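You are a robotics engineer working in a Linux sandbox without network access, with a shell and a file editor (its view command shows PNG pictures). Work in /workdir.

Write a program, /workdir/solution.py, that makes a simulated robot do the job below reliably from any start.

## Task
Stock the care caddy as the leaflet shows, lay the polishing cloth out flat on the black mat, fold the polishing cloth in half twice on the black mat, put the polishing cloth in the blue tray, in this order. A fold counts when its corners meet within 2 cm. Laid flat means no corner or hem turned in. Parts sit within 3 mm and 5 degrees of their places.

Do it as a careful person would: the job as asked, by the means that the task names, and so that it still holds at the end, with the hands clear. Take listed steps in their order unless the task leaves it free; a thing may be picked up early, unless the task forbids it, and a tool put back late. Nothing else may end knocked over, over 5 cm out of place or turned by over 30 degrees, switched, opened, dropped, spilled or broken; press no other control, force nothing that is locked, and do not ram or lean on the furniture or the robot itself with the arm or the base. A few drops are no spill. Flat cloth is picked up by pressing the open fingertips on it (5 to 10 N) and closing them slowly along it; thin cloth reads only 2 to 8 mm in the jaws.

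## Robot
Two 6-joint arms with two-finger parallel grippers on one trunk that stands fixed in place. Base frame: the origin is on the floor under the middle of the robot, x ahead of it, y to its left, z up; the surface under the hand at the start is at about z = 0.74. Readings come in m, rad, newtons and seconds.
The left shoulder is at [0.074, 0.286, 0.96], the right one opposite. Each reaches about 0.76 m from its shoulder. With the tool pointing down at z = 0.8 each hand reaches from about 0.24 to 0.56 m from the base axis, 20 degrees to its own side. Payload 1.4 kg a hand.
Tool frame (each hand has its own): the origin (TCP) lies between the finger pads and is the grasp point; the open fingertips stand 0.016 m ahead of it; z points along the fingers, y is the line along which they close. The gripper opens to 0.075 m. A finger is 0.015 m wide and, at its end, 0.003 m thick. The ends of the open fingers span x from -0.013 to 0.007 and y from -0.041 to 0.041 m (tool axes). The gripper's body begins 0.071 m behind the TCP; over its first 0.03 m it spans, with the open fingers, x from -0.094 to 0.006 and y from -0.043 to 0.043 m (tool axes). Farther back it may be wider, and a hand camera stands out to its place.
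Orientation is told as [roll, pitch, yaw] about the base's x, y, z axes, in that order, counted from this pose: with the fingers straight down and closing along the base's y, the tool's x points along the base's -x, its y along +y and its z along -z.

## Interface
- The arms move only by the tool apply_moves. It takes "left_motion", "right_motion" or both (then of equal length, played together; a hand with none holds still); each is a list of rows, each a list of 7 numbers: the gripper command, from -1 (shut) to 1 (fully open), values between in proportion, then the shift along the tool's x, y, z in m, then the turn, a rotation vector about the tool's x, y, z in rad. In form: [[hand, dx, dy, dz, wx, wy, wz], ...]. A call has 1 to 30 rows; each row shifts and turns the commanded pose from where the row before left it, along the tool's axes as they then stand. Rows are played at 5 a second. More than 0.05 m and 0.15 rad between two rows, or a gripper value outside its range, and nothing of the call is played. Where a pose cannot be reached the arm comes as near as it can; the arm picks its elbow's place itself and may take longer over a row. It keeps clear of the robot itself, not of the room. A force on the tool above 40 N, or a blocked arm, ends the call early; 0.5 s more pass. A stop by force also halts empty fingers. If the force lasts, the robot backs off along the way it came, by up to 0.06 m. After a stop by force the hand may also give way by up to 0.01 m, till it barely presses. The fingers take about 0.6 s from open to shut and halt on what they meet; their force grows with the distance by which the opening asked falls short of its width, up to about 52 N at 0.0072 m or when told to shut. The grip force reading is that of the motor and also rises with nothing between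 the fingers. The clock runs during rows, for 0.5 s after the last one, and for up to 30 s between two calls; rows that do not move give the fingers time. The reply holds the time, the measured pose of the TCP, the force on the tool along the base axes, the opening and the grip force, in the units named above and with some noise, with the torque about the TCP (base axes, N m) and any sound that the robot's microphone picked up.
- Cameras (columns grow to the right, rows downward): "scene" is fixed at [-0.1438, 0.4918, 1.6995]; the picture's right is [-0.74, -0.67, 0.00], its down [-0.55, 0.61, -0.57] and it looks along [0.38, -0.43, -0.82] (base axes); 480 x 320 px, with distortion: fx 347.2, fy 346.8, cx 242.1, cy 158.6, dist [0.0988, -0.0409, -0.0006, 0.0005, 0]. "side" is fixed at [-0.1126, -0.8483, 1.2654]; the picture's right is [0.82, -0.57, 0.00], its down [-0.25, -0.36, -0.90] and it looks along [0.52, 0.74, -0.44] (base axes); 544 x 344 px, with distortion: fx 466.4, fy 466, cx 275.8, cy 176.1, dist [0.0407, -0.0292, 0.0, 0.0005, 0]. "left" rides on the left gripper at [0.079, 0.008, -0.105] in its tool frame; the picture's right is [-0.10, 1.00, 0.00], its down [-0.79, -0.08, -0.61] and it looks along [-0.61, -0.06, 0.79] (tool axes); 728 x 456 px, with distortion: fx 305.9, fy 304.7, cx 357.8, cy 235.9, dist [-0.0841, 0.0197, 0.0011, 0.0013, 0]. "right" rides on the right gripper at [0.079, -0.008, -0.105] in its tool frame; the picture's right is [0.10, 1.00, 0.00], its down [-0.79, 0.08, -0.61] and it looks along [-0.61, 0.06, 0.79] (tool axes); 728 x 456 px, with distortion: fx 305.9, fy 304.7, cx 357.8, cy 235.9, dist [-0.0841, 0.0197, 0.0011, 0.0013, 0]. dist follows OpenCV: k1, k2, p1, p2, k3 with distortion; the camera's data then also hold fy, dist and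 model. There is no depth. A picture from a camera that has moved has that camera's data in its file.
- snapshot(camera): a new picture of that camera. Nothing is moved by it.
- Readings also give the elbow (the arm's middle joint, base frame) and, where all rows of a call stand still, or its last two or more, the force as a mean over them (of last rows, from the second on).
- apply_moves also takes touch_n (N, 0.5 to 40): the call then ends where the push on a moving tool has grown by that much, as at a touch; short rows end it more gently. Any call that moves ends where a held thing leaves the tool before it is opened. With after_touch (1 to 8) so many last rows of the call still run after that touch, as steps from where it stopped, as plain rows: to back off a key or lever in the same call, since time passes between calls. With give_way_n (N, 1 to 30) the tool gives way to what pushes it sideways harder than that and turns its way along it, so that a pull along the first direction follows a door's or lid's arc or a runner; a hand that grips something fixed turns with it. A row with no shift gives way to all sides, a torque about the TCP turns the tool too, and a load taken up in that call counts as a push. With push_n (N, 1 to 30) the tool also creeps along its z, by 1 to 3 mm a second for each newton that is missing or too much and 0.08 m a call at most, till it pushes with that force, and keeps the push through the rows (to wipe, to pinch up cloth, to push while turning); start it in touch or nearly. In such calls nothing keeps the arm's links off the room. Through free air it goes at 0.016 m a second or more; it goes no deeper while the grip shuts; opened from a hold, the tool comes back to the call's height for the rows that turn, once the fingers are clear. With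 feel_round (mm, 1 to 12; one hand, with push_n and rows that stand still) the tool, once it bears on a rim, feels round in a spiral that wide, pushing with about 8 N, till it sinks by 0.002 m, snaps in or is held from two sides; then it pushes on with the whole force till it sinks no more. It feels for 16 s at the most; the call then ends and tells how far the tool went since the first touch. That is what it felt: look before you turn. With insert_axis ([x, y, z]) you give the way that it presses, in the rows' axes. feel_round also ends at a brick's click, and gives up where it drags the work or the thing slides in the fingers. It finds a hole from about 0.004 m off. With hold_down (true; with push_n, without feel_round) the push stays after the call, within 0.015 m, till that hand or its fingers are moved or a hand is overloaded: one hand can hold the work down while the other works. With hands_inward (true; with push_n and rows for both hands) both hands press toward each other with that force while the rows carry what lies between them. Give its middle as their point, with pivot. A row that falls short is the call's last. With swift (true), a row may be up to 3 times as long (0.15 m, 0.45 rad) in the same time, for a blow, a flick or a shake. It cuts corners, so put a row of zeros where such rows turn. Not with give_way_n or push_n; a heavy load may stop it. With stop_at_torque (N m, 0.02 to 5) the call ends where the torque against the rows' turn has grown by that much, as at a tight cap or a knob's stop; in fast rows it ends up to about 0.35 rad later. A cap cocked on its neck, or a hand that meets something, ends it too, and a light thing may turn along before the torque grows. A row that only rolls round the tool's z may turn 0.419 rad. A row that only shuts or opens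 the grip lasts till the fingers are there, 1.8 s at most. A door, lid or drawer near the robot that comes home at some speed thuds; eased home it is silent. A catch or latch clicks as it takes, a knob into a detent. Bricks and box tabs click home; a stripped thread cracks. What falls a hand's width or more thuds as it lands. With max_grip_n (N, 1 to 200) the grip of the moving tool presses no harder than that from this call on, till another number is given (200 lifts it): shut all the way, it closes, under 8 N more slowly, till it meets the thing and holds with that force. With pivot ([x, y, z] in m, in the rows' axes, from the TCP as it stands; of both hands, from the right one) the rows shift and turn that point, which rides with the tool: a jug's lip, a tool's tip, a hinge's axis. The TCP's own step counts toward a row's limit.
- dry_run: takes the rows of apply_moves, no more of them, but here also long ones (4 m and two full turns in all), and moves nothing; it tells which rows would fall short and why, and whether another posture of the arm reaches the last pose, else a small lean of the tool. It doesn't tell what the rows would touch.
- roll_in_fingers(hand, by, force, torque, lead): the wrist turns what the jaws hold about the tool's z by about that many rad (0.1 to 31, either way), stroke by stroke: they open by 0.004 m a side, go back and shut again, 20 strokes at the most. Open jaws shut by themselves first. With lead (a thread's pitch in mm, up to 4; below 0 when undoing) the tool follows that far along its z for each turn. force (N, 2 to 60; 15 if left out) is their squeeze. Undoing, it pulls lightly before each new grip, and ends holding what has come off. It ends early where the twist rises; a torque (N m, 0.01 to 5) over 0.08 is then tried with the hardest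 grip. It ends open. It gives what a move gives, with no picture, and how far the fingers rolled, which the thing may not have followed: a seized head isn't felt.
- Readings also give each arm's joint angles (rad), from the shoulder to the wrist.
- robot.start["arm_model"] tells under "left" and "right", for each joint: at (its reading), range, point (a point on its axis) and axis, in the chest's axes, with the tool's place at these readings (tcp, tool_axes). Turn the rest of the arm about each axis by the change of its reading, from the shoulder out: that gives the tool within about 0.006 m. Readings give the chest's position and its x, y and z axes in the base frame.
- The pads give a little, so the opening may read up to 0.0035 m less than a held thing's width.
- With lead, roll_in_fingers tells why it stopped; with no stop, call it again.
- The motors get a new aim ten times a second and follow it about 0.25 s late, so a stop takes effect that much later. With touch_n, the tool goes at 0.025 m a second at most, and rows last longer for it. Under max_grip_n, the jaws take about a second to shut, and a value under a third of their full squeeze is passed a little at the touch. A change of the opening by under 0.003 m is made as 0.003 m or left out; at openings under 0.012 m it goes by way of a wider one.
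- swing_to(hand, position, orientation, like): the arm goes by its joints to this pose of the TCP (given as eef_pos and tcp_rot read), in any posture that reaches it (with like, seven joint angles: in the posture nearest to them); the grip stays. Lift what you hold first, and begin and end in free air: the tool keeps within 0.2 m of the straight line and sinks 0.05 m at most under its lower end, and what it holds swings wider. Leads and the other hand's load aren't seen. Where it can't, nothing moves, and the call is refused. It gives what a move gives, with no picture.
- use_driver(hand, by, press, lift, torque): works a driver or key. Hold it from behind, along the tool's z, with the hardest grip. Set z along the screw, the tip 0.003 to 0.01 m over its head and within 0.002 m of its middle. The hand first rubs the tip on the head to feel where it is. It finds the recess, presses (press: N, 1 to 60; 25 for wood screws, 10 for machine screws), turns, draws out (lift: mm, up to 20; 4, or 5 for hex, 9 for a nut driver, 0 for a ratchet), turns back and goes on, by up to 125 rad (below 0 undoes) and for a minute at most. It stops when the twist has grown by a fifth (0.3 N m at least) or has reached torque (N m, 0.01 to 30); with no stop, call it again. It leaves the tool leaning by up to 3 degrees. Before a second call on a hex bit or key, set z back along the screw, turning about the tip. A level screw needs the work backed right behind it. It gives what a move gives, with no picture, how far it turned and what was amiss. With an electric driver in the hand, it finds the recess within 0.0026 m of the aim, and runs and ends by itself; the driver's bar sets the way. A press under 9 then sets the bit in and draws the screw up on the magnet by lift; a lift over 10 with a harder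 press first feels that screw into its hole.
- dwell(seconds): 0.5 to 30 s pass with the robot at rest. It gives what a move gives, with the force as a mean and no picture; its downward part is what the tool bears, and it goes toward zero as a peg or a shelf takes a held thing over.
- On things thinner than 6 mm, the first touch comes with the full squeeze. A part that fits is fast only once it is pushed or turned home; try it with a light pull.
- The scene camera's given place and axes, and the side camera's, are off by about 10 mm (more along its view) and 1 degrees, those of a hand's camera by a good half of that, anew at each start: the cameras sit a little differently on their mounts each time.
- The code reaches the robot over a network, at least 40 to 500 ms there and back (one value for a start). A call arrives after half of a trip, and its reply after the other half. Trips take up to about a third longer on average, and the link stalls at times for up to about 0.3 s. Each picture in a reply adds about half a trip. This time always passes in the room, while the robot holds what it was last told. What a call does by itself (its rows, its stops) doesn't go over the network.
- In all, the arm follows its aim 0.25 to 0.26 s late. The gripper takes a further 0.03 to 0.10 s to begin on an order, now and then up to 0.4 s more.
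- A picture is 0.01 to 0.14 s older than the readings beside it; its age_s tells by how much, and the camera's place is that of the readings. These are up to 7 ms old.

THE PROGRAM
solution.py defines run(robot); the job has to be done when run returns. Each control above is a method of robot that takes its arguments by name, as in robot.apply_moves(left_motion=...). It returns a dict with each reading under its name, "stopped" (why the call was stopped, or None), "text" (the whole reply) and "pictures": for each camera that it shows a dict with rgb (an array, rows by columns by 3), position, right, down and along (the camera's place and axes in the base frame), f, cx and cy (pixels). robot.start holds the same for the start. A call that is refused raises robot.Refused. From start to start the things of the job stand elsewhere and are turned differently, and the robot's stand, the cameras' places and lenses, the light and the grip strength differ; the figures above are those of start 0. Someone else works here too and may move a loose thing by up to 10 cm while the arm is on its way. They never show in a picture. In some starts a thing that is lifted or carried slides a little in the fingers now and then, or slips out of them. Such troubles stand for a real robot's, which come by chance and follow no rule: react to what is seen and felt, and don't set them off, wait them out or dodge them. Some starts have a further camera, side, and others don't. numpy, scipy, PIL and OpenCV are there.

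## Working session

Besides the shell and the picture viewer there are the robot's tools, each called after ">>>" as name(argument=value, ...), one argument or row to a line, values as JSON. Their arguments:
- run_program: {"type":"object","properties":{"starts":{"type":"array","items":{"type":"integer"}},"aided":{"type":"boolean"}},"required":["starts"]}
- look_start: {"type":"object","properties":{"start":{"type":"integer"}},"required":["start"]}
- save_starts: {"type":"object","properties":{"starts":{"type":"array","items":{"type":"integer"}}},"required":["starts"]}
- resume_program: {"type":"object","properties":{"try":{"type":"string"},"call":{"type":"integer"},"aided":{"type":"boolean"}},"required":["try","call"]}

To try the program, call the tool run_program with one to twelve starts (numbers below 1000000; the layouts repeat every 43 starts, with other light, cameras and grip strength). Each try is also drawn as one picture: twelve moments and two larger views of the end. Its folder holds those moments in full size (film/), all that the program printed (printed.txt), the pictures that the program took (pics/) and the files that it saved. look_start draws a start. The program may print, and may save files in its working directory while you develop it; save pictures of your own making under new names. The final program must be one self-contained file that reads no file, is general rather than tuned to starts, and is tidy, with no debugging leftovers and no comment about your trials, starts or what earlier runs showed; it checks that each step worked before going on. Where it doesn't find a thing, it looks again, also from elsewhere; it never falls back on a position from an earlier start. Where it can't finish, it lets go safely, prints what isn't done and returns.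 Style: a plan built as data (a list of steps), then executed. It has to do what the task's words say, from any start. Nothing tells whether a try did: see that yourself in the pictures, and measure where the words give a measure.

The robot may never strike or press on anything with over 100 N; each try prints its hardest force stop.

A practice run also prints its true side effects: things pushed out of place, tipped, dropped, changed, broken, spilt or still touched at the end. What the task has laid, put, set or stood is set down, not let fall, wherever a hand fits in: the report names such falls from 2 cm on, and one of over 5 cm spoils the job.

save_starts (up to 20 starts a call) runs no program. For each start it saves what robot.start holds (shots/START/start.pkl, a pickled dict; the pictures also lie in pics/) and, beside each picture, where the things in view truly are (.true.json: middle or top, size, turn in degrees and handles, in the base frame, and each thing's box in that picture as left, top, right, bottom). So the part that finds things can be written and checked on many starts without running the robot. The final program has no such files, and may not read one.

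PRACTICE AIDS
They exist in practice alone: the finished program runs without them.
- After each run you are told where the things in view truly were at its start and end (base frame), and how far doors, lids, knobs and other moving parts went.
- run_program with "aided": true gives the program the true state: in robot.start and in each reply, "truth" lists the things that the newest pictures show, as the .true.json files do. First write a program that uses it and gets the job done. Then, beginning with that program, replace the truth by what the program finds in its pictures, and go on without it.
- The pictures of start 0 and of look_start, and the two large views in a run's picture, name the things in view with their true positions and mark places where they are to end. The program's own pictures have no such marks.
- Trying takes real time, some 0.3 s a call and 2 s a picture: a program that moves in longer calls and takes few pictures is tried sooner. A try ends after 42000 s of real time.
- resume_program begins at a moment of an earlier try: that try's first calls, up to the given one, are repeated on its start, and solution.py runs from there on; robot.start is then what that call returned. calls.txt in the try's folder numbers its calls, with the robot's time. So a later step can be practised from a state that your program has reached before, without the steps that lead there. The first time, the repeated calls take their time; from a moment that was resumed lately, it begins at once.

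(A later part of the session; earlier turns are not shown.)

View /workdir/view/a.png

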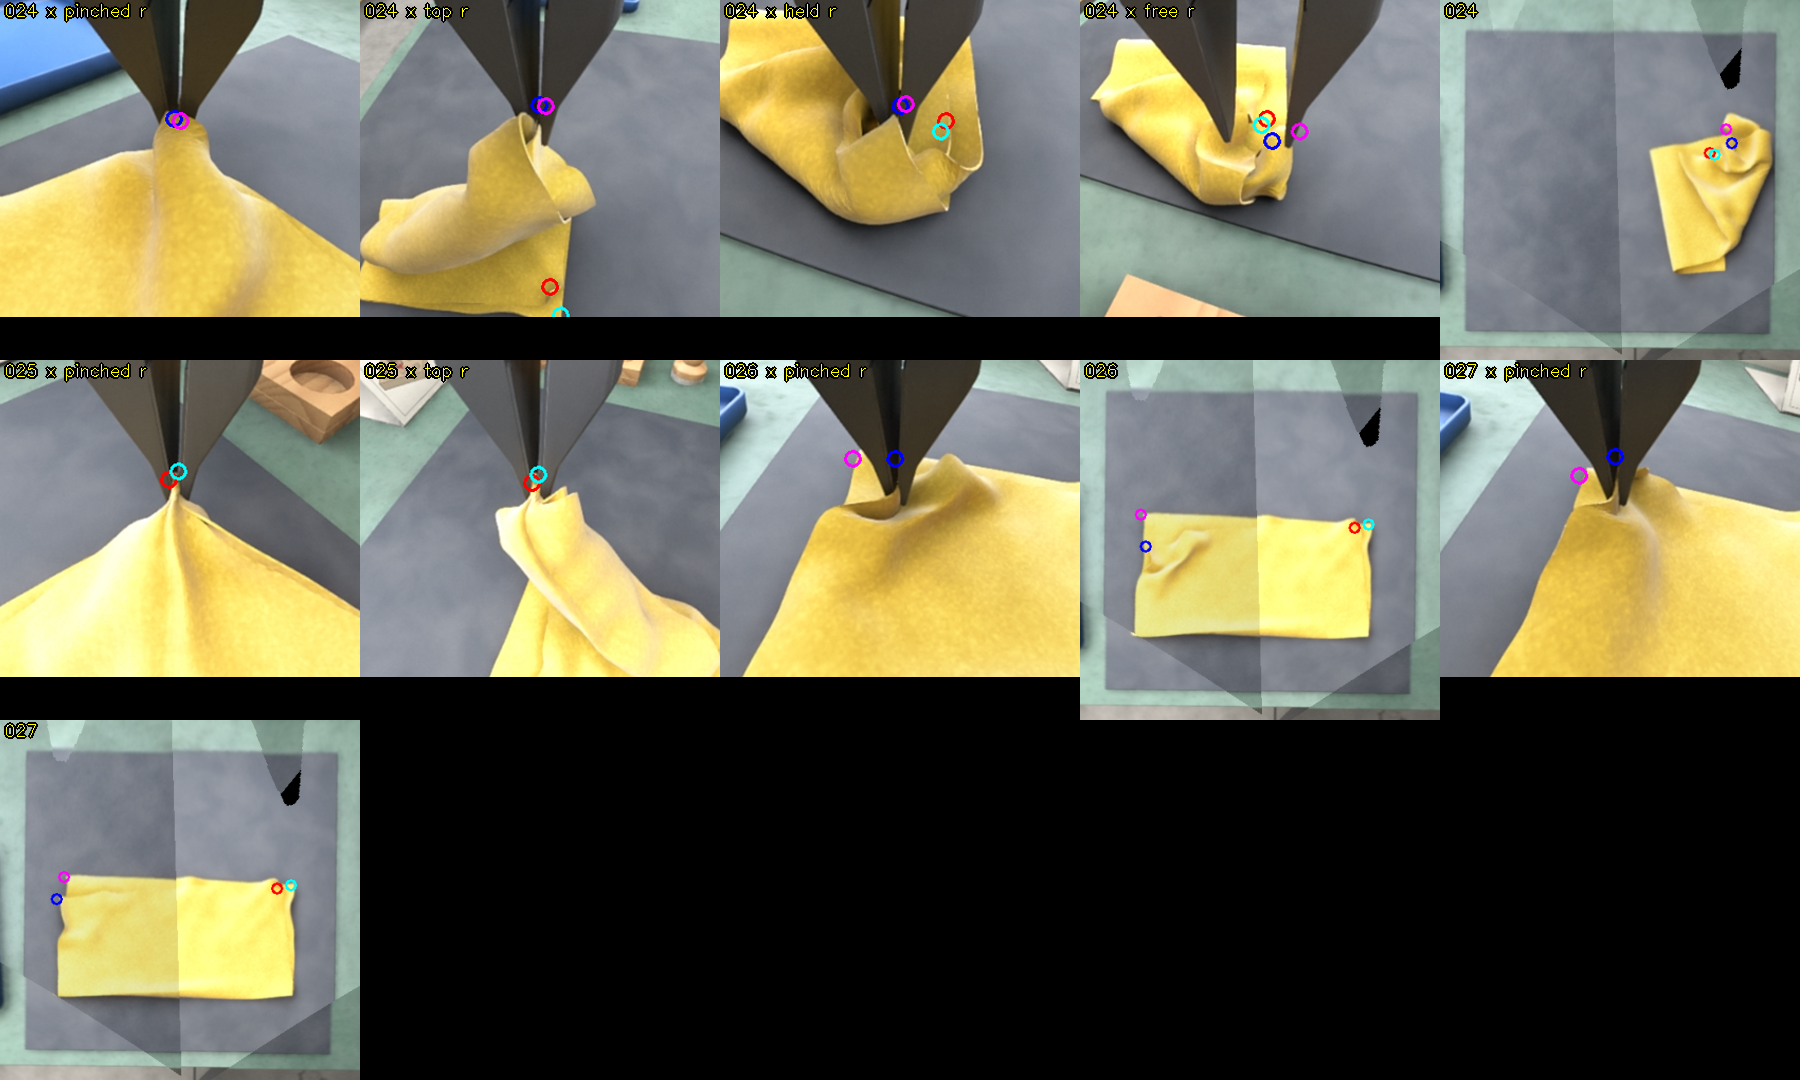

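```bash
cd /workdir; ls; wc -l src/* dev/*; cat src/a_base.py src/b_motion.py
```

```text
__pycache__
dev
pics
py
runs
shots
solution.py
src
src_old
start0
view
    161 src/a_base.py
    174 src/b_motion.py
    196 src/c_view.py
    143 src/d_landmarks.py
    106 src/e_calibration.py
     74 src/e_room.py
    176 src/f_cell.py
     85 src/g_cloth_sight.py
    254 src/h_cloth_hands.py
      4 dev/balls.npy
   1833 dev/cal.pkl
     40 dev/fake.py
     37 dev/hooks.py
     58 dev/lib.py
      2 dev/mk.sh
   9156 dev/probe_data.pkl
     16 dev/reach.py
      1 dev/resume.txt
      8 dev/seq.py
     12 dev/sheet.py
     10 dev/summ.py
     10 dev/summ2.py
      8 dev/t.py
     64 dev/t_cal.py
     26 dev/t_cal2.py
      7 dev/t_data.py
     20 dev/t_mount.py
     11 dev/t_plan.py
     29 dev/t_probe.py
     28 dev/t_probe2.py
     12 dev/t_probe3.py
     17 dev/t_probe4.py
     16 dev/t_sur.py
     27 dev/x_calib.py
     30 dev/x_cloth1.py
    101 dev/x_cloth2.py
    135 dev/x_cloth3.py
     93 dev/x_cloth4.py
     72 dev/x_cloth5.py
     36 dev/x_common.py
     42 dev/x_fold1.py
     72 dev/x_fold2.py
     58 dev/x_probe.py
     20 dev/x_t.py
     11 dev/xs.py
  13491 total
import math
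import re

import cv2
import numpy as np
from scipy import ndimage, optimize
from scipy.spatial.transform import Rotation

SIDES = ("left", "right")
TABLE_Z = 0.740
MAT_Z = 0.744
OPEN_WIDTH = 0.075
FINGERTIPS = np.array([0.002, 0.0, 0.016])
FINGERS_DOWN = np.diag([-1.0, 1.0, -1.0])
UP = np.array([0.0, 0.0, 1.0])


def other_side(side):
    return SIDES[1 - SIDES.index(side)]


def rot(vector):
    vector = np.array(vector, float)
    return Rotation.from_rotvec(vector.reshape(-1, 3)).as_matrix().reshape(vector.shape + (3,))


def rotvec(matrix):
    return Rotation.from_matrix(matrix).as_rotvec()


def unit(v):
    v = np.asarray(v, float)
    return v / max(np.linalg.norm(v), 1e-12)


def wrap(angle, period=2 * math.pi):
    return (angle + period / 2) % period - period / 2


def heading(vector):
    vector = np.asarray(vector, float)
    return np.arctan2(vector[..., 1], vector[..., 0])


def level(angle):
    return np.stack([np.cos(angle), np.sin(angle), np.zeros_like(angle)], -1)


def at_height(point, z):
    return np.array([point[0], point[1], z], float)


def apart(a, b):
    """Level distance between two points."""
    return math.hypot(a[0] - b[0], a[1] - b[1])


def frame(axes, origin):
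    pose = np.zeros(np.broadcast_shapes(np.shape(axes)[:-2], np.shape(origin)[:-1]) + (4, 4))
    pose[..., :3, :3], pose[..., :3, 3], pose[..., 3, 3] = axes, origin, 1.0
    return pose


def inverse(pose):
    return frame(pose[:3, :3].T, -pose[:3, :3].T @ pose[:3, 3])


def apply(pose, points):
    """Points given in a pose's own axes, in the axes that the pose (or each of several) is given in."""
    points = np.asarray(points, float)
    origin = pose[..., :3, 3] if points.ndim == 1 or pose.ndim == 2 else pose[..., None, :3, 3]
    return points @ np.swapaxes(pose[..., :3, :3], -1, -2) + origin


def nudge(six):
    return frame(rot(six[3:]), six[:3])


def shifted(pose, by):
    return frame(pose[..., :3, :3], pose[..., :3, 3] + by)


def raised(pose, by):
    return shifted(pose, by * UP)


def tool_axes(yaw, lean=0.0):
    """Fingers down, turned by yaw, their tips leaning ahead by lean."""
    return rot(np.multiply.outer(yaw, UP)) @ rot(np.multiply.outer(lean, [0, -1, 0])) @ FINGERS_DOWN


def tips_of(pose):
    return apply(pose, FINGERTIPS)


def with_tips_at(point, axes):
    return frame(axes, point - axes @ FINGERTIPS)


def blend(a, b, share):
    turn = rot(share * rotvec(a[:3, :3].T @ b[:3, :3]))
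    return frame(a[:3, :3] @ turn, a[:3, 3] + share * (b[:3, 3] - a[:3, 3]))


class Kinematics:
    """One arm's joints (yaw, three pitches, yaw, roll), from the robot's own description of it."""

    JOINTS = [0, 1, 3, 4, 5, 6]

    def __init__(self, start, side):
        model = start["arm_model"][side]
        chest = np.array(start["chest position"], float)
        self.range = np.array(model["range"])[self.JOINTS]
        self.range[2, 0] = 0.5
        self.points = np.array(model["point"])[self.JOINTS] + chest
        self.axes = np.array([unit(a) for a in np.array(model["axis"])[self.JOINTS]])
        self.tool = frame(Rotation.from_matrix(np.array(model["tool_axes"]).T).as_matrix(), model["tcp"] + chest)
        self.first = self.tool
        self.tool, self.points, self.axes = self.chain(-np.array(model["at"])[self.JOINTS])
        self.base = self.points[0]
        self.wrist = apply(inverse(self.tool), [self.points[3, 0], self.base[1], self.points[4, 2]])

    def chain(self, q):
        """Tool pose, and each joint's point and axis, at joint angles q."""
        turns = rot(self.axes * np.asarray(q)[..., None])
        turn, shift, points, axes = np.broadcast_to(np.eye(3), turns[..., 0, :, :].shape), 0.0, [], []
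        for i in range(6):
            points.append(turn @ self.points[i] + shift)
            axes.append(turn @ self.axes[i])
            turn = turn @ turns[..., i, :, :]
            shift = points[i] - turn @ self.points[i]
        return frame(turn, shift) @ self.tool, np.stack(points, -2), np.stack(axes, -2)

    def forward(self, q):
        return self.chain(q)[0]

    def solve(self, pose, least_elbow=-math.inf):
        """Joint angles that give this pose (or each of several), whatever their ranges."""
        shoulder, elbow, pitch, turn = (self.points[1:5] - self.base)[:, [0, 2]]
        wrist = apply(pose, self.wrist) - self.base
        yaw, sign = heading(wrist), self.axes[4, 0]
        rest = rot(np.multiply.outer(-yaw, UP)) @ pose[..., :3, :3] @ self.tool[:3, :3].T
        tilt = np.arctan2(sign * rest[..., 0, 1], sign * rest[..., 2, 1])
        roll = np.arctan2(sign * rest[..., 1, 0], -sign * rest[..., 1, 2])
        upper, fore, link = elbow[1] - shoulder[1], np.linalg.norm(pitch - elbow), turn[1] - pitch[1]
        out = np.hypot(wrist[..., 0], wrist[..., 1]) - shoulder[0] - link * np.sin(tilt)
        up = wrist[..., 2] - shoulder[1] - link * np.cos(tilt)
        fold = np.arccos(np.clip((out ** 2 + up ** 2 - upper ** 2 - fore ** 2) / (2 * upper * fore), -1, 1))
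        fold = np.maximum(fold, least_elbow + math.atan2(*(pitch - elbow)))
        first = np.arctan2(out, up) - np.arctan2(fore * np.sin(fold), upper + fore * np.cos(fold))
        second = fold - math.atan2(*(pitch - elbow))
        return np.stack([yaw * self.axes[0, 2], first, second, wrap(tilt - first - second),
                         np.arccos(np.clip(rest[..., 1, 1], -1, 1)), roll], -1)

    def allows(self, q, margin=0.0):
        return np.all((q > self.range[:, 0] + margin) & (q < self.range[:, 1] - margin), axis=-1)

    def nearest(self, pose):
        """The pose itself, or the one at which the joints come to their ends."""
        low, high = self.range.T + [[0.012], [-0.012]]
        return pose if self.allows(self.solve(pose), 0.012) else self.forward(np.clip(self.solve(pose, low[2]), low, high))


class Trouble(Exception):
    """A step that cannot be finished."""


class Hindered(Trouble):
    """A move that the arms could not make."""


class Hand:
    """What one hand was last told, and what it last read."""

    FRICTION = np.array([0.0035, 0.010, 0.011, 0.007, 0.005, 0.006])

    def __init__(self, start, side):
        self.side = side
        self.sign = 1.0 if side == "left" else -1.0
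        self.arm = Kinematics(start, side)
        self.read(start)
        self.goal = self.arm.first.copy()
        self.aim = self.arm.first.copy()
        self.lead = np.zeros(6)
        self.grip = 1.0

    def read(self, reply):
        name = self.side
        self.q = np.array(reply[name + "_joint angles"], float)[Kinematics.JOINTS]
        axes = Rotation.from_euler("xyz", reply[name + "_tcp_rot"]).as_matrix() @ FINGERS_DOWN
        self.pose = frame(axes, reply[name + "_eef_pos"])
        self.width = reply[name + "_gripper_width"]
        self.force = np.array(reply.get(name + "_mean force", reply[name + "_ft_force"]), float)

    def commands(self, path):
        """For each (pose, grip): the pose to command, led by as much as the joints trail, and that lead."""
        q, lead, result = self.arm.solve(self.goal), self.lead, []
        for pose, _ in path:
            new = self.arm.solve(pose)
            lead = np.clip(lead + 12 * (new - q), -self.FRICTION, self.FRICTION)
            q = new
            result.append((self.arm.forward(q + lead) @ inverse(self.arm.forward(q)) @ pose, lead))
        return result


def grip_for(width):
    return float(np.clip(2 * width / OPEN_WIDTH - 1, -1, 1))


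def gap(a, b):
    """Distance and angle between two poses."""
    return np.linalg.norm(a[:3, 3] - b[:3, 3]), np.linalg.norm(rotvec(a[:3, :3].T @ b[:3, :3]))


class Rig:
    """Turns poses in the robot's readings into rows, and keeps track of the commanded poses."""

    def __init__(self, robot):
        self.robot = robot
        self.hands = {side: Hand(robot.start, side) for side in SIDES}
        self.reply = robot.start
        self.rows_played = 0

    def take(self, reply):
        self.reply = reply
        for hand in self.hands.values():
            hand.read(reply)
        return reply

    def play(self, paths, **options):
        """Plays lists of (pose, grip), one row each. Returns why it stopped early, or None."""
        count = max(len(path) for path in paths.values())
        for first in range(0, count, 30):
            motions, parts = {}, {}
            for side, path in paths.items():
                hand = self.hands[side]
                part = [(hand.arm.nearest(pose), grip) for pose, grip in (path + path[-1:] * count)[first:min(first + 30, count)]]
                parts[side] = [(*row, *command) for row, command in zip(part, hand.commands(part))]
                rows, last = [], hand.aim
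                for _, grip, aim, _ in parts[side]:
                    step = inverse(last) @ aim
                    six = np.r_[step[:3, 3], rotvec(step[:3, :3])]
                    six /= max(1.0, np.linalg.norm(six[:3]) / 0.049, np.linalg.norm(six[3:]) / 0.148)
                    rows.append([float(v) for v in (grip, *six)])
                    last = last @ nudge(six)
                parts[side][-1] = (*parts[side][-1][:2], last, parts[side][-1][3])
                motions[side + "_motion"] = rows
            reply = self.take(self.robot.apply_moves(**motions, **options))
            astray = [self.follow(self.hands[side], part, reply["stopped"], options) for side, part in parts.items()]
            if reply["stopped"] or any(astray):
                row = re.search(r"row (\d+)", reply["stopped"] or "")
                self.rows_played = first + (int(row[1]) - 1 if row else 0)
                return reply["stopped"] or "a hand fell short of its path"
        return None

    def follow(self, hand, part, stopped, options):
        """Works out where a call left the commanded pose; true if the hand did not keep to its path."""
        before = (hand.goal, hand.grip, hand.aim, hand.lead)
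        hand.goal, hand.grip, hand.aim, hand.lead = part[-1]
        distance, angle = gap(hand.goal, hand.pose)
        short = any(key.startswith(hand.side) and "out of reach" in key for key in self.reply)
        astray = short or angle > 0.1 or (distance > 0.03 and "push_n" not in options)
        if stopped or astray:
            stops = [(blend(a[0], b[0], s), b[1], blend(a[2], b[2], s), b[3])
                     for a, b in zip([before] + part, part) for s in np.linspace(0, 1, 11)]
            hand.goal, hand.grip, hand.aim, hand.lead = min(stops, key=lambda s: np.dot(gap(s[0], hand.pose), (1, 0.1)))
            distance, angle = gap(hand.goal, hand.pose)
            if short or distance > 0.02 or angle > 0.06:
                hand.goal, hand.aim = hand.pose.copy(), hand.pose.copy()
        if "push_n" in options:
            off = hand.pose[:3, 3] - hand.goal[:3, 3]
            along = hand.goal[:3, 2]
            off = off if "feel_round" in options else along * (along @ off)
            hand.goal, hand.aim = shifted(hand.goal, off), shifted(hand.aim, off + 0.002 * along)
        return astray and not stopped

    def route(self, goals, grips=None, speed=0.2, by_joints=False):
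        """Rows that take the hands together through their lists of poses, and the leg that each row is on."""
        paths, legs = {side: [] for side in goals}, []
        last = {side: self.hands[side].goal for side in goals}
        for leg in range(max(len(goal) for goal in goals.values())):
            ends = {side: goal[min(leg, len(goal) - 1)] for side, goal in goals.items()}
            curves = {side: self.curve(self.hands[side], last[side], end, by_joints) for side, end in ends.items()}
            rows = 1
            for curve in curves.values():
                poses = [curve(s) for s in np.linspace(0, 1, 7)]
                distance, angle = 6 * np.max([gap(a, b) for a, b in zip(poses, poses[1:])], axis=0)
                rows = max(rows, math.ceil(distance / min(0.035, speed / 5) - 1e-6), math.ceil(angle / 0.11))
            for side, curve in curves.items():
                grip = (grips or {}).get(side, self.hands[side].grip)
                paths[side] += [(curve((i + 1) / rows), grip) for i in range(rows)]
            legs += [leg] * rows
            last = ends
        return paths, legs

    @staticmethod
    def curve(hand, a, b, by_joints):
        """The way from pose a to b: straight where the arm can do that, else by its joints."""
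        qa, qb = hand.arm.solve(a), hand.arm.solve(b)
        if by_joints or not hand.arm.allows(hand.arm.solve(blend(a, b, 0.5))):
            return lambda s: hand.arm.forward(qa + s * (qb - qa))
        return lambda s: blend(a, b, s)

    def go(self, goals, grips=None, speed=0.2, rest=0, by_joints=False, persist=False, **options):
        """Moves through the poses; with persist, on to the end even if something slips from a hand."""
        goals = {side: goal if isinstance(goal, list) else [goal] for side, goal in goals.items()}
        paths, legs = self.route(goals, grips, speed, by_joints)
        stopped = self.play({side: path + path[-1:] * rest for side, path in paths.items()}, **options)
        if persist and stopped and "left the tool" in stopped:
            leg = legs[min(self.rows_played, len(legs) - 1)]
            return self.go({side: goal[min(leg, len(goal) - 1):] for side, goal in goals.items()},
                           grips, speed, rest, by_joints, persist, **options)
        if not stopped and not options:
            for side in goals:
                hand = self.hands[side]
                if hand.pose[2, 3] > MAT_Z + 0.1:
                    hand.aim = shifted(hand.aim, 0.3 * (hand.pose[:3, 3] - hand.goal[:3, 3]))
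        return stopped

    def trim(self, sides, within=0.0015, tries=3):
        """Works the hands onto their goals against the joints' friction."""
        for _ in range(tries):
            paths = {}
            for side in sides:
                hand = self.hands[side]
                if np.linalg.norm(hand.goal[:3, 3] - hand.pose[:3, 3]) > within:
                    goal = hand.goal
                    hand.aim = shifted(hand.aim, hand.pose[:3, 3] - goal[:3, 3])
                    hand.goal = frame(goal[:3, :3], hand.pose[:3, 3])
                    paths[side] = [(goal, hand.grip)]
            if not paths or self.play(paths):
                return

    def picture(self, camera):
        return self.robot.snapshot(camera=camera)["pictures"][camera]
```

```bash
cd /workdir; cat src/c_view.py src/d_landmarks.py
```

```text
class View:
    """A picture with its lens, and the camera's pose (right, down, along) in the base frame."""

    def __init__(self, picture):
        self.rgb = np.ascontiguousarray(picture["rgb"], np.uint8)
        self.height, self.width = self.rgb.shape[:2]
        self.focal = np.array([picture["f"], picture.get("fy", picture["f"])], float)
        self.centre = np.array([picture["cx"], picture["cy"]], float)
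        self.dist = np.array(picture.get("dist", np.zeros(5)), float)
        axes = np.column_stack([picture["right"], picture["down"], picture["along"]])
        self.told = frame(Rotation.from_matrix(axes).as_matrix(), picture["position"])
        self.pose = self.told.copy()
        self.hidden = np.zeros((self.height, self.width), bool)
        self.images = {}

    def cached(self, convert):
        if convert not in self.images:
            self.images[convert] = convert(self.rgb)
        return self.images[convert]

    def lens(self, local):
        """Pixels of points given in the camera's own axes; nan where they are far out of sight."""
        depth = np.maximum(local[..., 2], 1e-6)
        x, y = local[..., 0] / depth, local[..., 1] / depth
        r2 = x * x + y * y
        k1, k2, p1, p2, k3 = self.dist
        gain = np.where(r2 < 4.0, 1 + r2 * (k1 + r2 * (k2 + r2 * k3)), np.nan)
        u = x * gain + 2 * p1 * x * y + p2 * (r2 + 2 * x * x)
        v = y * gain + p1 * (r2 + 2 * y * y) + 2 * p2 * x * y
        return np.stack([u, v], -1) * self.focal + self.centre

    def project(self, points, pose=None):
        return self.lens(apply(inverse(self.pose if pose is None else pose), points))

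    def local_rays(self, pixels):
        matrix = np.array([[self.focal[0], 0, self.centre[0]], [0, self.focal[1], self.centre[1]], [0, 0, 1]])
        pixels = np.asarray(pixels, float)
        flat = cv2.undistortPointsIter(pixels.reshape(-1, 1, 2), matrix, self.dist, None, None,
                                       (cv2.TERM_CRITERIA_COUNT, 20, 0)).reshape(pixels.shape)
        return np.concatenate([flat, np.ones_like(flat[..., :1])], -1)

    def rays(self, pixels):
        return self.local_rays(pixels) @ self.pose[:3, :3].T

    def on_plane(self, pixels, z):
        rays, eye = self.rays(pixels), self.pose[:3, 3]
        return eye + rays * ((z - eye[2]) / np.minimum(rays[..., 2:], -1e-6))

    def hide_balls(self, middles, radii):
        mask = np.zeros(self.hidden.shape, np.uint8)
        local = apply(inverse(self.pose), middles)
        for point, pixel, radius in zip(local, self.lens(local), radii):
            if np.isfinite(pixel).all():
                size = self.focal[0] * radius * np.linalg.norm(point) / point[2] ** 2
                cv2.circle(mask, (round(pixel[0]), round(pixel[1])), round(size) + 3, 1, -1)
        self.hidden = self.hidden | (mask > 0)

    def covered_by(self, points, grow=0):
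        """Mask of the pixels that a convex solid with these corners covers."""
        mask = np.zeros(self.hidden.shape, np.uint8)
        pixels = self.project(points)
        pixels = pixels[np.isfinite(pixels).all(axis=1)]
        if len(pixels) > 2:
            hull = cv2.convexHull(np.round(pixels).astype(np.int32))
            cv2.polylines(cv2.fillConvexPoly(mask, hull, 1), [hull], True, 1, 2 * grow + 1)
        return mask > 0

    def inside(self, pixels, margin=0):
        u, v = pixels[..., 0], pixels[..., 1]
        return (u >= margin) & (v >= margin) & (u <= self.width - 1 - margin) & (v <= self.height - 1 - margin)


def sample(image, pixels):
    """The image's values at these pixels (rows by columns by 2); zero outside."""
    pixels = np.nan_to_num(pixels, nan=-9.0).astype(np.float32)
    return cv2.remap(image, pixels[..., 0], pixels[..., 1], cv2.INTER_LINEAR, borderValue=0)


def log_colours(rgb, blur=0.8):
    return np.log(cv2.GaussianBlur(rgb.astype(np.float32), (0, 0), blur) + 8.0)


def greenness(rgb, blur=0.8):
    logs = log_colours(rgb, blur)
    return logs[..., 1] - 0.5 * (logs[..., 0] + logs[..., 2])


def along_line(a, b, count):
    return np.asarray(a, float) + np.outer((np.arange(count) + 0.5) / count, np.subtract(b, a))


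def picture_normals(project, points, tangents, outward):
    """Pixels of outline points, and unit normals there that point the way of outward."""
    pixels = project(points)
    ahead = project(points + 1e-4 * tangents) - pixels
    normals = ahead[:, ::-1] * [1, -1] / np.maximum(np.linalg.norm(ahead, axis=1, keepdims=True), 1e-12)
    flip = np.sum(normals * (project(points + 1e-4 * outward) - pixels), axis=1) < 0
    return pixels, np.where(flip[:, None], -normals, normals)


def profiles(image, pixels, normals, reach):
    """Values along each normal, from -reach to reach pixels, smoothed along the outline."""
    line = pixels[:, None] + np.arange(-reach, reach + 1)[None, :, None] * normals[:, None]
    beside = (normals[:, ::-1] * [1, -1])[:, None]
    return sum(sample(image, line + k * beside) for k in (-1.5, 0, 1.5)) / 3


def peaks(score):
    """Offset from the middle column of each row's highest value, to a fraction, and that value."""
    rows = np.arange(len(score))
    best = np.argmax(score[:, 1:-1], axis=1) + 1
    before, top, after = score[rows, best - 1], score[rows, best], score[rows, best + 1]
    fraction = 0.5 * (after - before) / np.maximum(2 * top - before - after, 1e-9)
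    real = (top >= before) & (top >= after)
    return best + np.clip(fraction, -0.5, 0.5) - (score.shape[1] - 1) / 2, np.where(real, top, 0.0)


def fit(residuals, guess, spread, scale=1.0, rounds=6):
    """Least squares that shrugs off outliers; the unknowns are held near zero by their spread."""
    x, spread = np.array(guess, float), np.asarray(spread, float)
    for _ in range(rounds):
        now = np.nan_to_num(residuals(x), nan=99.0)
        columns = [np.nan_to_num(residuals(x + 1e-6 * e), nan=99.0) - now for e in np.eye(len(x))]
        jacobian = np.array(columns).T * 1e6 * spread
        step = np.zeros(len(x))
        for _ in range(5):
            weighted = jacobian.T / (scale ** 2 + (now + jacobian @ step) ** 2)
            step = -np.linalg.solve(weighted @ jacobian + np.eye(len(x)), weighted @ now + x / spread)
        x += step * spread
        if np.abs(step).max() < 1e-3:
            break
    return x


# A finger's corners as (tool x, distance outward from its inner face, tool z).
FINGER_TIP = np.array([[0.007, 0.0, 0.016], [0.007, 0.002, 0.016], [0.007, 0.0065, -0.011],
                       [-0.004, 0.0, 0.017], [-0.004, 0.002, 0.017], [-0.025, 0.0, -0.011], [-0.025, 0.0065, -0.011]])
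FINGER_ROOT = np.array([[0.007, 0.0, -0.011], [0.007, 0.0065, -0.011], [-0.025, 0.0, -0.011], [-0.025, 0.0065, -0.011],
                        [0.007, 0.023, -0.047], [0.008, 0.023, -0.07], [0.008, 0.0, -0.07],
                        [-0.068, 0.0, -0.07], [-0.068, 0.023, -0.07]])
GRIPPER_BODY = np.array([[x, y, z] for x in (0.008, -0.094) for y in (-0.043, 0.043) for z in (-0.062, -0.11)])


def finger_points(shape, width, sign):
    return shape * [1, sign, 1] + [0, sign * width / 2, 0]


def gripper_mask(view, mount, width, grow=4):
    """Pixels in which a hand's camera sees its own gripper."""
    mask = np.zeros((view.height, view.width), np.uint8)
    solids = [finger_points(shape, width, sign) for shape in (FINGER_TIP, FINGER_ROOT) for sign in (-1, 1)]
    for solid in solids + [GRIPPER_BODY]:
        local = apply(inverse(mount), solid)
        pixels = np.nan_to_num(view.lens(local), nan=2000.0)
        cv2.fillConvexPoly(mask, cv2.convexHull(np.round(pixels).astype(np.int32)), 1)
    return cv2.dilate(mask, cv2.getStructuringElement(cv2.MORPH_ELLIPSE, (2 * grow + 1,) * 2)) > 0


def finger_outline():
    """Points on the outline of the open fingers, with tangents and outward directions (tool axes)."""
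    lines = [([0.007, 0.002, 0.016], [0.007, 0.0065, -0.011], [0, 1, 0], 12),
             ([0.007, 0.0065, -0.011], [0.007, 0.02, -0.04], [0, 1, 0], 8),
             ([0.007, 0.0, 0.016], [0.007, 0.002, 0.016], [0, 0, 1], 6),
             ([0.007, 0.0, 0.016], [-0.004, 0.0, 0.017], [0, -1, 0], 6),
             ([-0.004, 0.0, 0.017], [-0.03, 0.0, -0.0205], [0, -1, 0], 12)]
    points, tangents, outward = [], [], []
    for sign in (-1, 1):
        for a, b, out, count in lines:
            a, b = finger_points(np.array([a, b]), OPEN_WIDTH, sign)
            points.append(along_line(a, b, count))
            tangents += [unit(b - a)] * count
            outward += [np.multiply(out, [1, sign, 1])] * count
    return np.vstack(points), np.array(tangents), np.array(outward, float)


def find_mount(views, told):
    """The camera's true pose on its hand, from the dark outline of the open fingers in its pictures."""
    view = views[0]
    light = np.max([log_colours(v.rgb).max(axis=2) for v in views], axis=0)
    points, tangents, outward = finger_outline()
    _, normals = picture_normals(lambda p: view.project(p, told), points, tangents, outward)
    across, deep = np.arange(-0.018, 0.0181, 0.0012), np.arange(-0.036, 0.0361, 0.003)
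    shifts = np.stack(np.meshgrid(across, across, deep), -1).reshape(-1, 3)
    pixels = view.lens(apply(inverse(told), points)[None] - shifts[:, None])
    soft = cv2.GaussianBlur(light, (0, 0), 1.2)
    contrast = np.clip(sample(soft, pixels + 3 * normals) - sample(soft, pixels - 2 * normals), -0.5, 0.5)
    six = np.r_[shifts[np.argmax(contrast.sum(axis=1))], 0, 0, 0]
    for reach in (5, 3):
        pixels, normals = picture_normals(lambda p: view.project(p, told @ nudge(six)), points, tangents, outward)
        offset, strength = peaks(np.gradient(profiles(np.exp(light / 2), pixels, normals, reach), axis=1))
        seen, keep = pixels + offset[:, None] * normals, strength > 0.2
        six = fit(lambda x: np.sum((view.project(points, told @ nudge(x)) - seen) * normals, axis=1)[keep],
                  six, [0.03] * 3 + [0.004] * 3, scale=0.7)
    return told @ nudge(six)


MAT_HALF = np.array([0.185, 0.19])
CADDY_HALF = np.array([0.068, 0.088])
CADDY_Z = 0.766
# The leaflet's plan: each part's hole as (x, y, radius) from the caddy's middle, x away from the robot.
HOLES = {"floor oil bottle": (0.028, 0.045, 0.020), "beeswax jar": (0.028, -0.032, 0.028),
         "felt buffer": (-0.036, 0.054, 0.023), "light stain pot": (-0.040, -0.008, 0.016),
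         "dark stain pot": (-0.040, -0.060, 0.016)}


def circle(count):
    angles = np.linspace(0, 2 * math.pi, count, endpoint=False)
    return np.column_stack([np.cos(angles), np.sin(angles), np.zeros(count)])


def rectangle(half, z, count):
    """Points round a level rectangle, with tangents and outward directions."""
    corners = np.column_stack([np.array([[1, 1], [-1, 1], [-1, -1], [1, -1]]) * half, np.full(4, z)])
    sides = list(zip(corners, np.roll(corners, -1, axis=0)))
    tangents = np.repeat([unit(b - a) for a, b in sides], count, axis=0)
    return np.vstack([along_line(a, b, count) for a, b in sides]), tangents, np.cross(tangents, UP)


def level_frame(place):
    return frame(rot([0, 0, place[2]]), [place[0], place[1], 0])


def level_grid(place, half, step, z):
    """A grid on a level plane round a place (x, y, turn); rows run along its x."""
    x, y = np.meshgrid(*[np.arange(-round(h / step), round(h / step) + 1) * step for h in half], indexing="ij")
    return apply(level_frame(place), np.stack([x, y, np.full_like(x, z)], -1))


def woodiness(rgb):
    logs = log_colours(rgb, 1.0)
    return logs[..., 0] - 0.5 * (logs[..., 1] + logs[..., 2])


class Mat:
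    """The black mat: dull inside, green all round."""

    half, z = MAT_HALF, MAT_Z

    def __init__(self, place):
        self.place = np.array(place, float)

    def outline(self, eye):
        points, tangents, outward = rectangle(self.half, self.z, 45)
        points[np.sum((eye - points) * outward, axis=1) > 0, 2] = TABLE_Z
        return points, tangents, outward

    def edges(self, view, pixels, normals, reach):
        green = profiles(view.cached(greenness), pixels, normals, reach)
        rise = np.gradient(ndimage.gaussian_filter1d(green, 1.5 if reach > 4 else 0.6, axis=1), axis=1)
        tinted = np.abs(profiles(view.cached(yellowness), pixels, normals, reach)) > 0.45
        return rise * ~ndimage.maximum_filter1d(tinted, 7, axis=1) / (0.01 if reach > 4 else 0.014)


class Caddy:
    """The wooden caddy: its top face is redder than its holes, its sides and the table."""

    half, z = CADDY_HALF, CADDY_Z

    def __init__(self, place):
        self.place = np.array(place, float)
        self.empty = set(HOLES)

    def outline(self, eye):
        pieces = [rectangle(self.half, self.z, 20)]
        ring = circle(20)
        for name in sorted(self.empty):
            x, y, radius = HOLES[name]
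            pieces.append(([x, y, self.z] + radius * ring, np.cross(ring, UP), -ring))
        return [np.vstack(column) for column in zip(*pieces)]

    def edges(self, view, pixels, normals, reach):
        red = profiles(view.cached(red_root), pixels, normals, reach)
        return -np.gradient(ndimage.gaussian_filter1d(red, 1.0 if reach > 4 else 0.3, axis=1), axis=1) / 0.16


def yellowness(rgb):
    logs = log_colours(rgb)
    return 0.5 * (logs[..., 0] + logs[..., 1]) - logs[..., 2]


def red_root(rgb):
    return np.sqrt(cv2.GaussianBlur(rgb[..., 0].astype(np.float32), (0, 0), 0.7))


def match_rectangle(view, image, half, z, centre, window, turns, cap, gap):
    """Best place of a rectangle outside of which the image is higher; returns its score and (x, y, turn)."""
    step = gap / 2
    hx, hy = np.round(half / step).astype(int)
    known = (~view.hidden).astype(np.float32)
    best = (0.0, None)
    for turn in turns:
        grid = level_grid([*centre, turn], half + window + gap, step, z)
        pixels = view.project(grid)
        values, seen = sample(image, pixels), sample(known, pixels) > 0.99
        total = 0.0
        for axis, (reach, length) in enumerate([(hx, hy), (hy, hx)]):
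            rise = (np.roll(values, -2, axis) - np.roll(values, 2, axis)) * np.roll(seen, 2, axis) * np.roll(seen, -2, axis)
            rise = ndimage.uniform_filter1d(np.clip(rise / cap, -1, 1), 2 * length + 1, axis=1 - axis, mode="constant")
            rise = ndimage.uniform_filter1d(rise, 3, axis=axis)
            total = total + np.roll(rise, -reach, axis) - np.roll(rise, reach, axis)
        inner = (slice(hx + 2, -hx - 2), slice(hy + 2, -hy - 2))
        at = np.unravel_index(np.argmax(total[inner]), total[inner].shape)
        if total[inner][at] > best[0]:
            best = (float(total[inner][at]), np.r_[grid[inner][at][:2], turn])
    return best


def sight(view, landmark, place, reaches, spread):
    """Shifts the hand (tool axes) till the landmark's outline lies on the picture's edges.

    Returns the shift, what the picture tells about it (an information matrix) and the share of points that fit."""
    level = level_frame(place)
    free = (~view.hidden).astype(np.float32)
    six = np.zeros(6)
    for reach in reaches:
        camera = view.tool @ nudge(six) @ view.mount
        points, tangents, outward = landmark.outline(apply(inverse(level), camera[:3, 3]))
        pixels, normals = picture_normals(lambda p: view.project(apply(level, p), camera), points, tangents, outward)
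        keep = view.inside(pixels, 3) & (sample(free, pixels[None])[0] > 0.99)
        if keep.sum() < 15:
            return None
        points, pixels, normals = apply(level, points[keep]), pixels[keep], normals[keep]
        clear = ndimage.minimum_filter1d(profiles(free, pixels, normals, reach) > 0.99, 5, axis=1)
        offset, strength = peaks(landmark.edges(view, pixels, normals, reach) * clear)
        strong = strength > 1
        if strong.sum() < 15:
            return None
        points, normals, seen = points[strong], normals[strong], (pixels + offset[:, None] * normals)[strong]

        def misses(x):
            return np.sum((view.project(points, view.tool @ nudge(x) @ view.mount) - seen) * normals, axis=1)

        six = fit(misses, six, spread, scale=max(0.6, reach / 5), rounds=3)
    now = misses(six)
    good = np.abs(now) < 1.2
    jacobian = np.array([misses(six + 1e-6 * e) - now for e in np.eye(6)]).T[good] * 1e6
    return six, jacobian.T @ jacobian, good.sum() / keep.sum()
```

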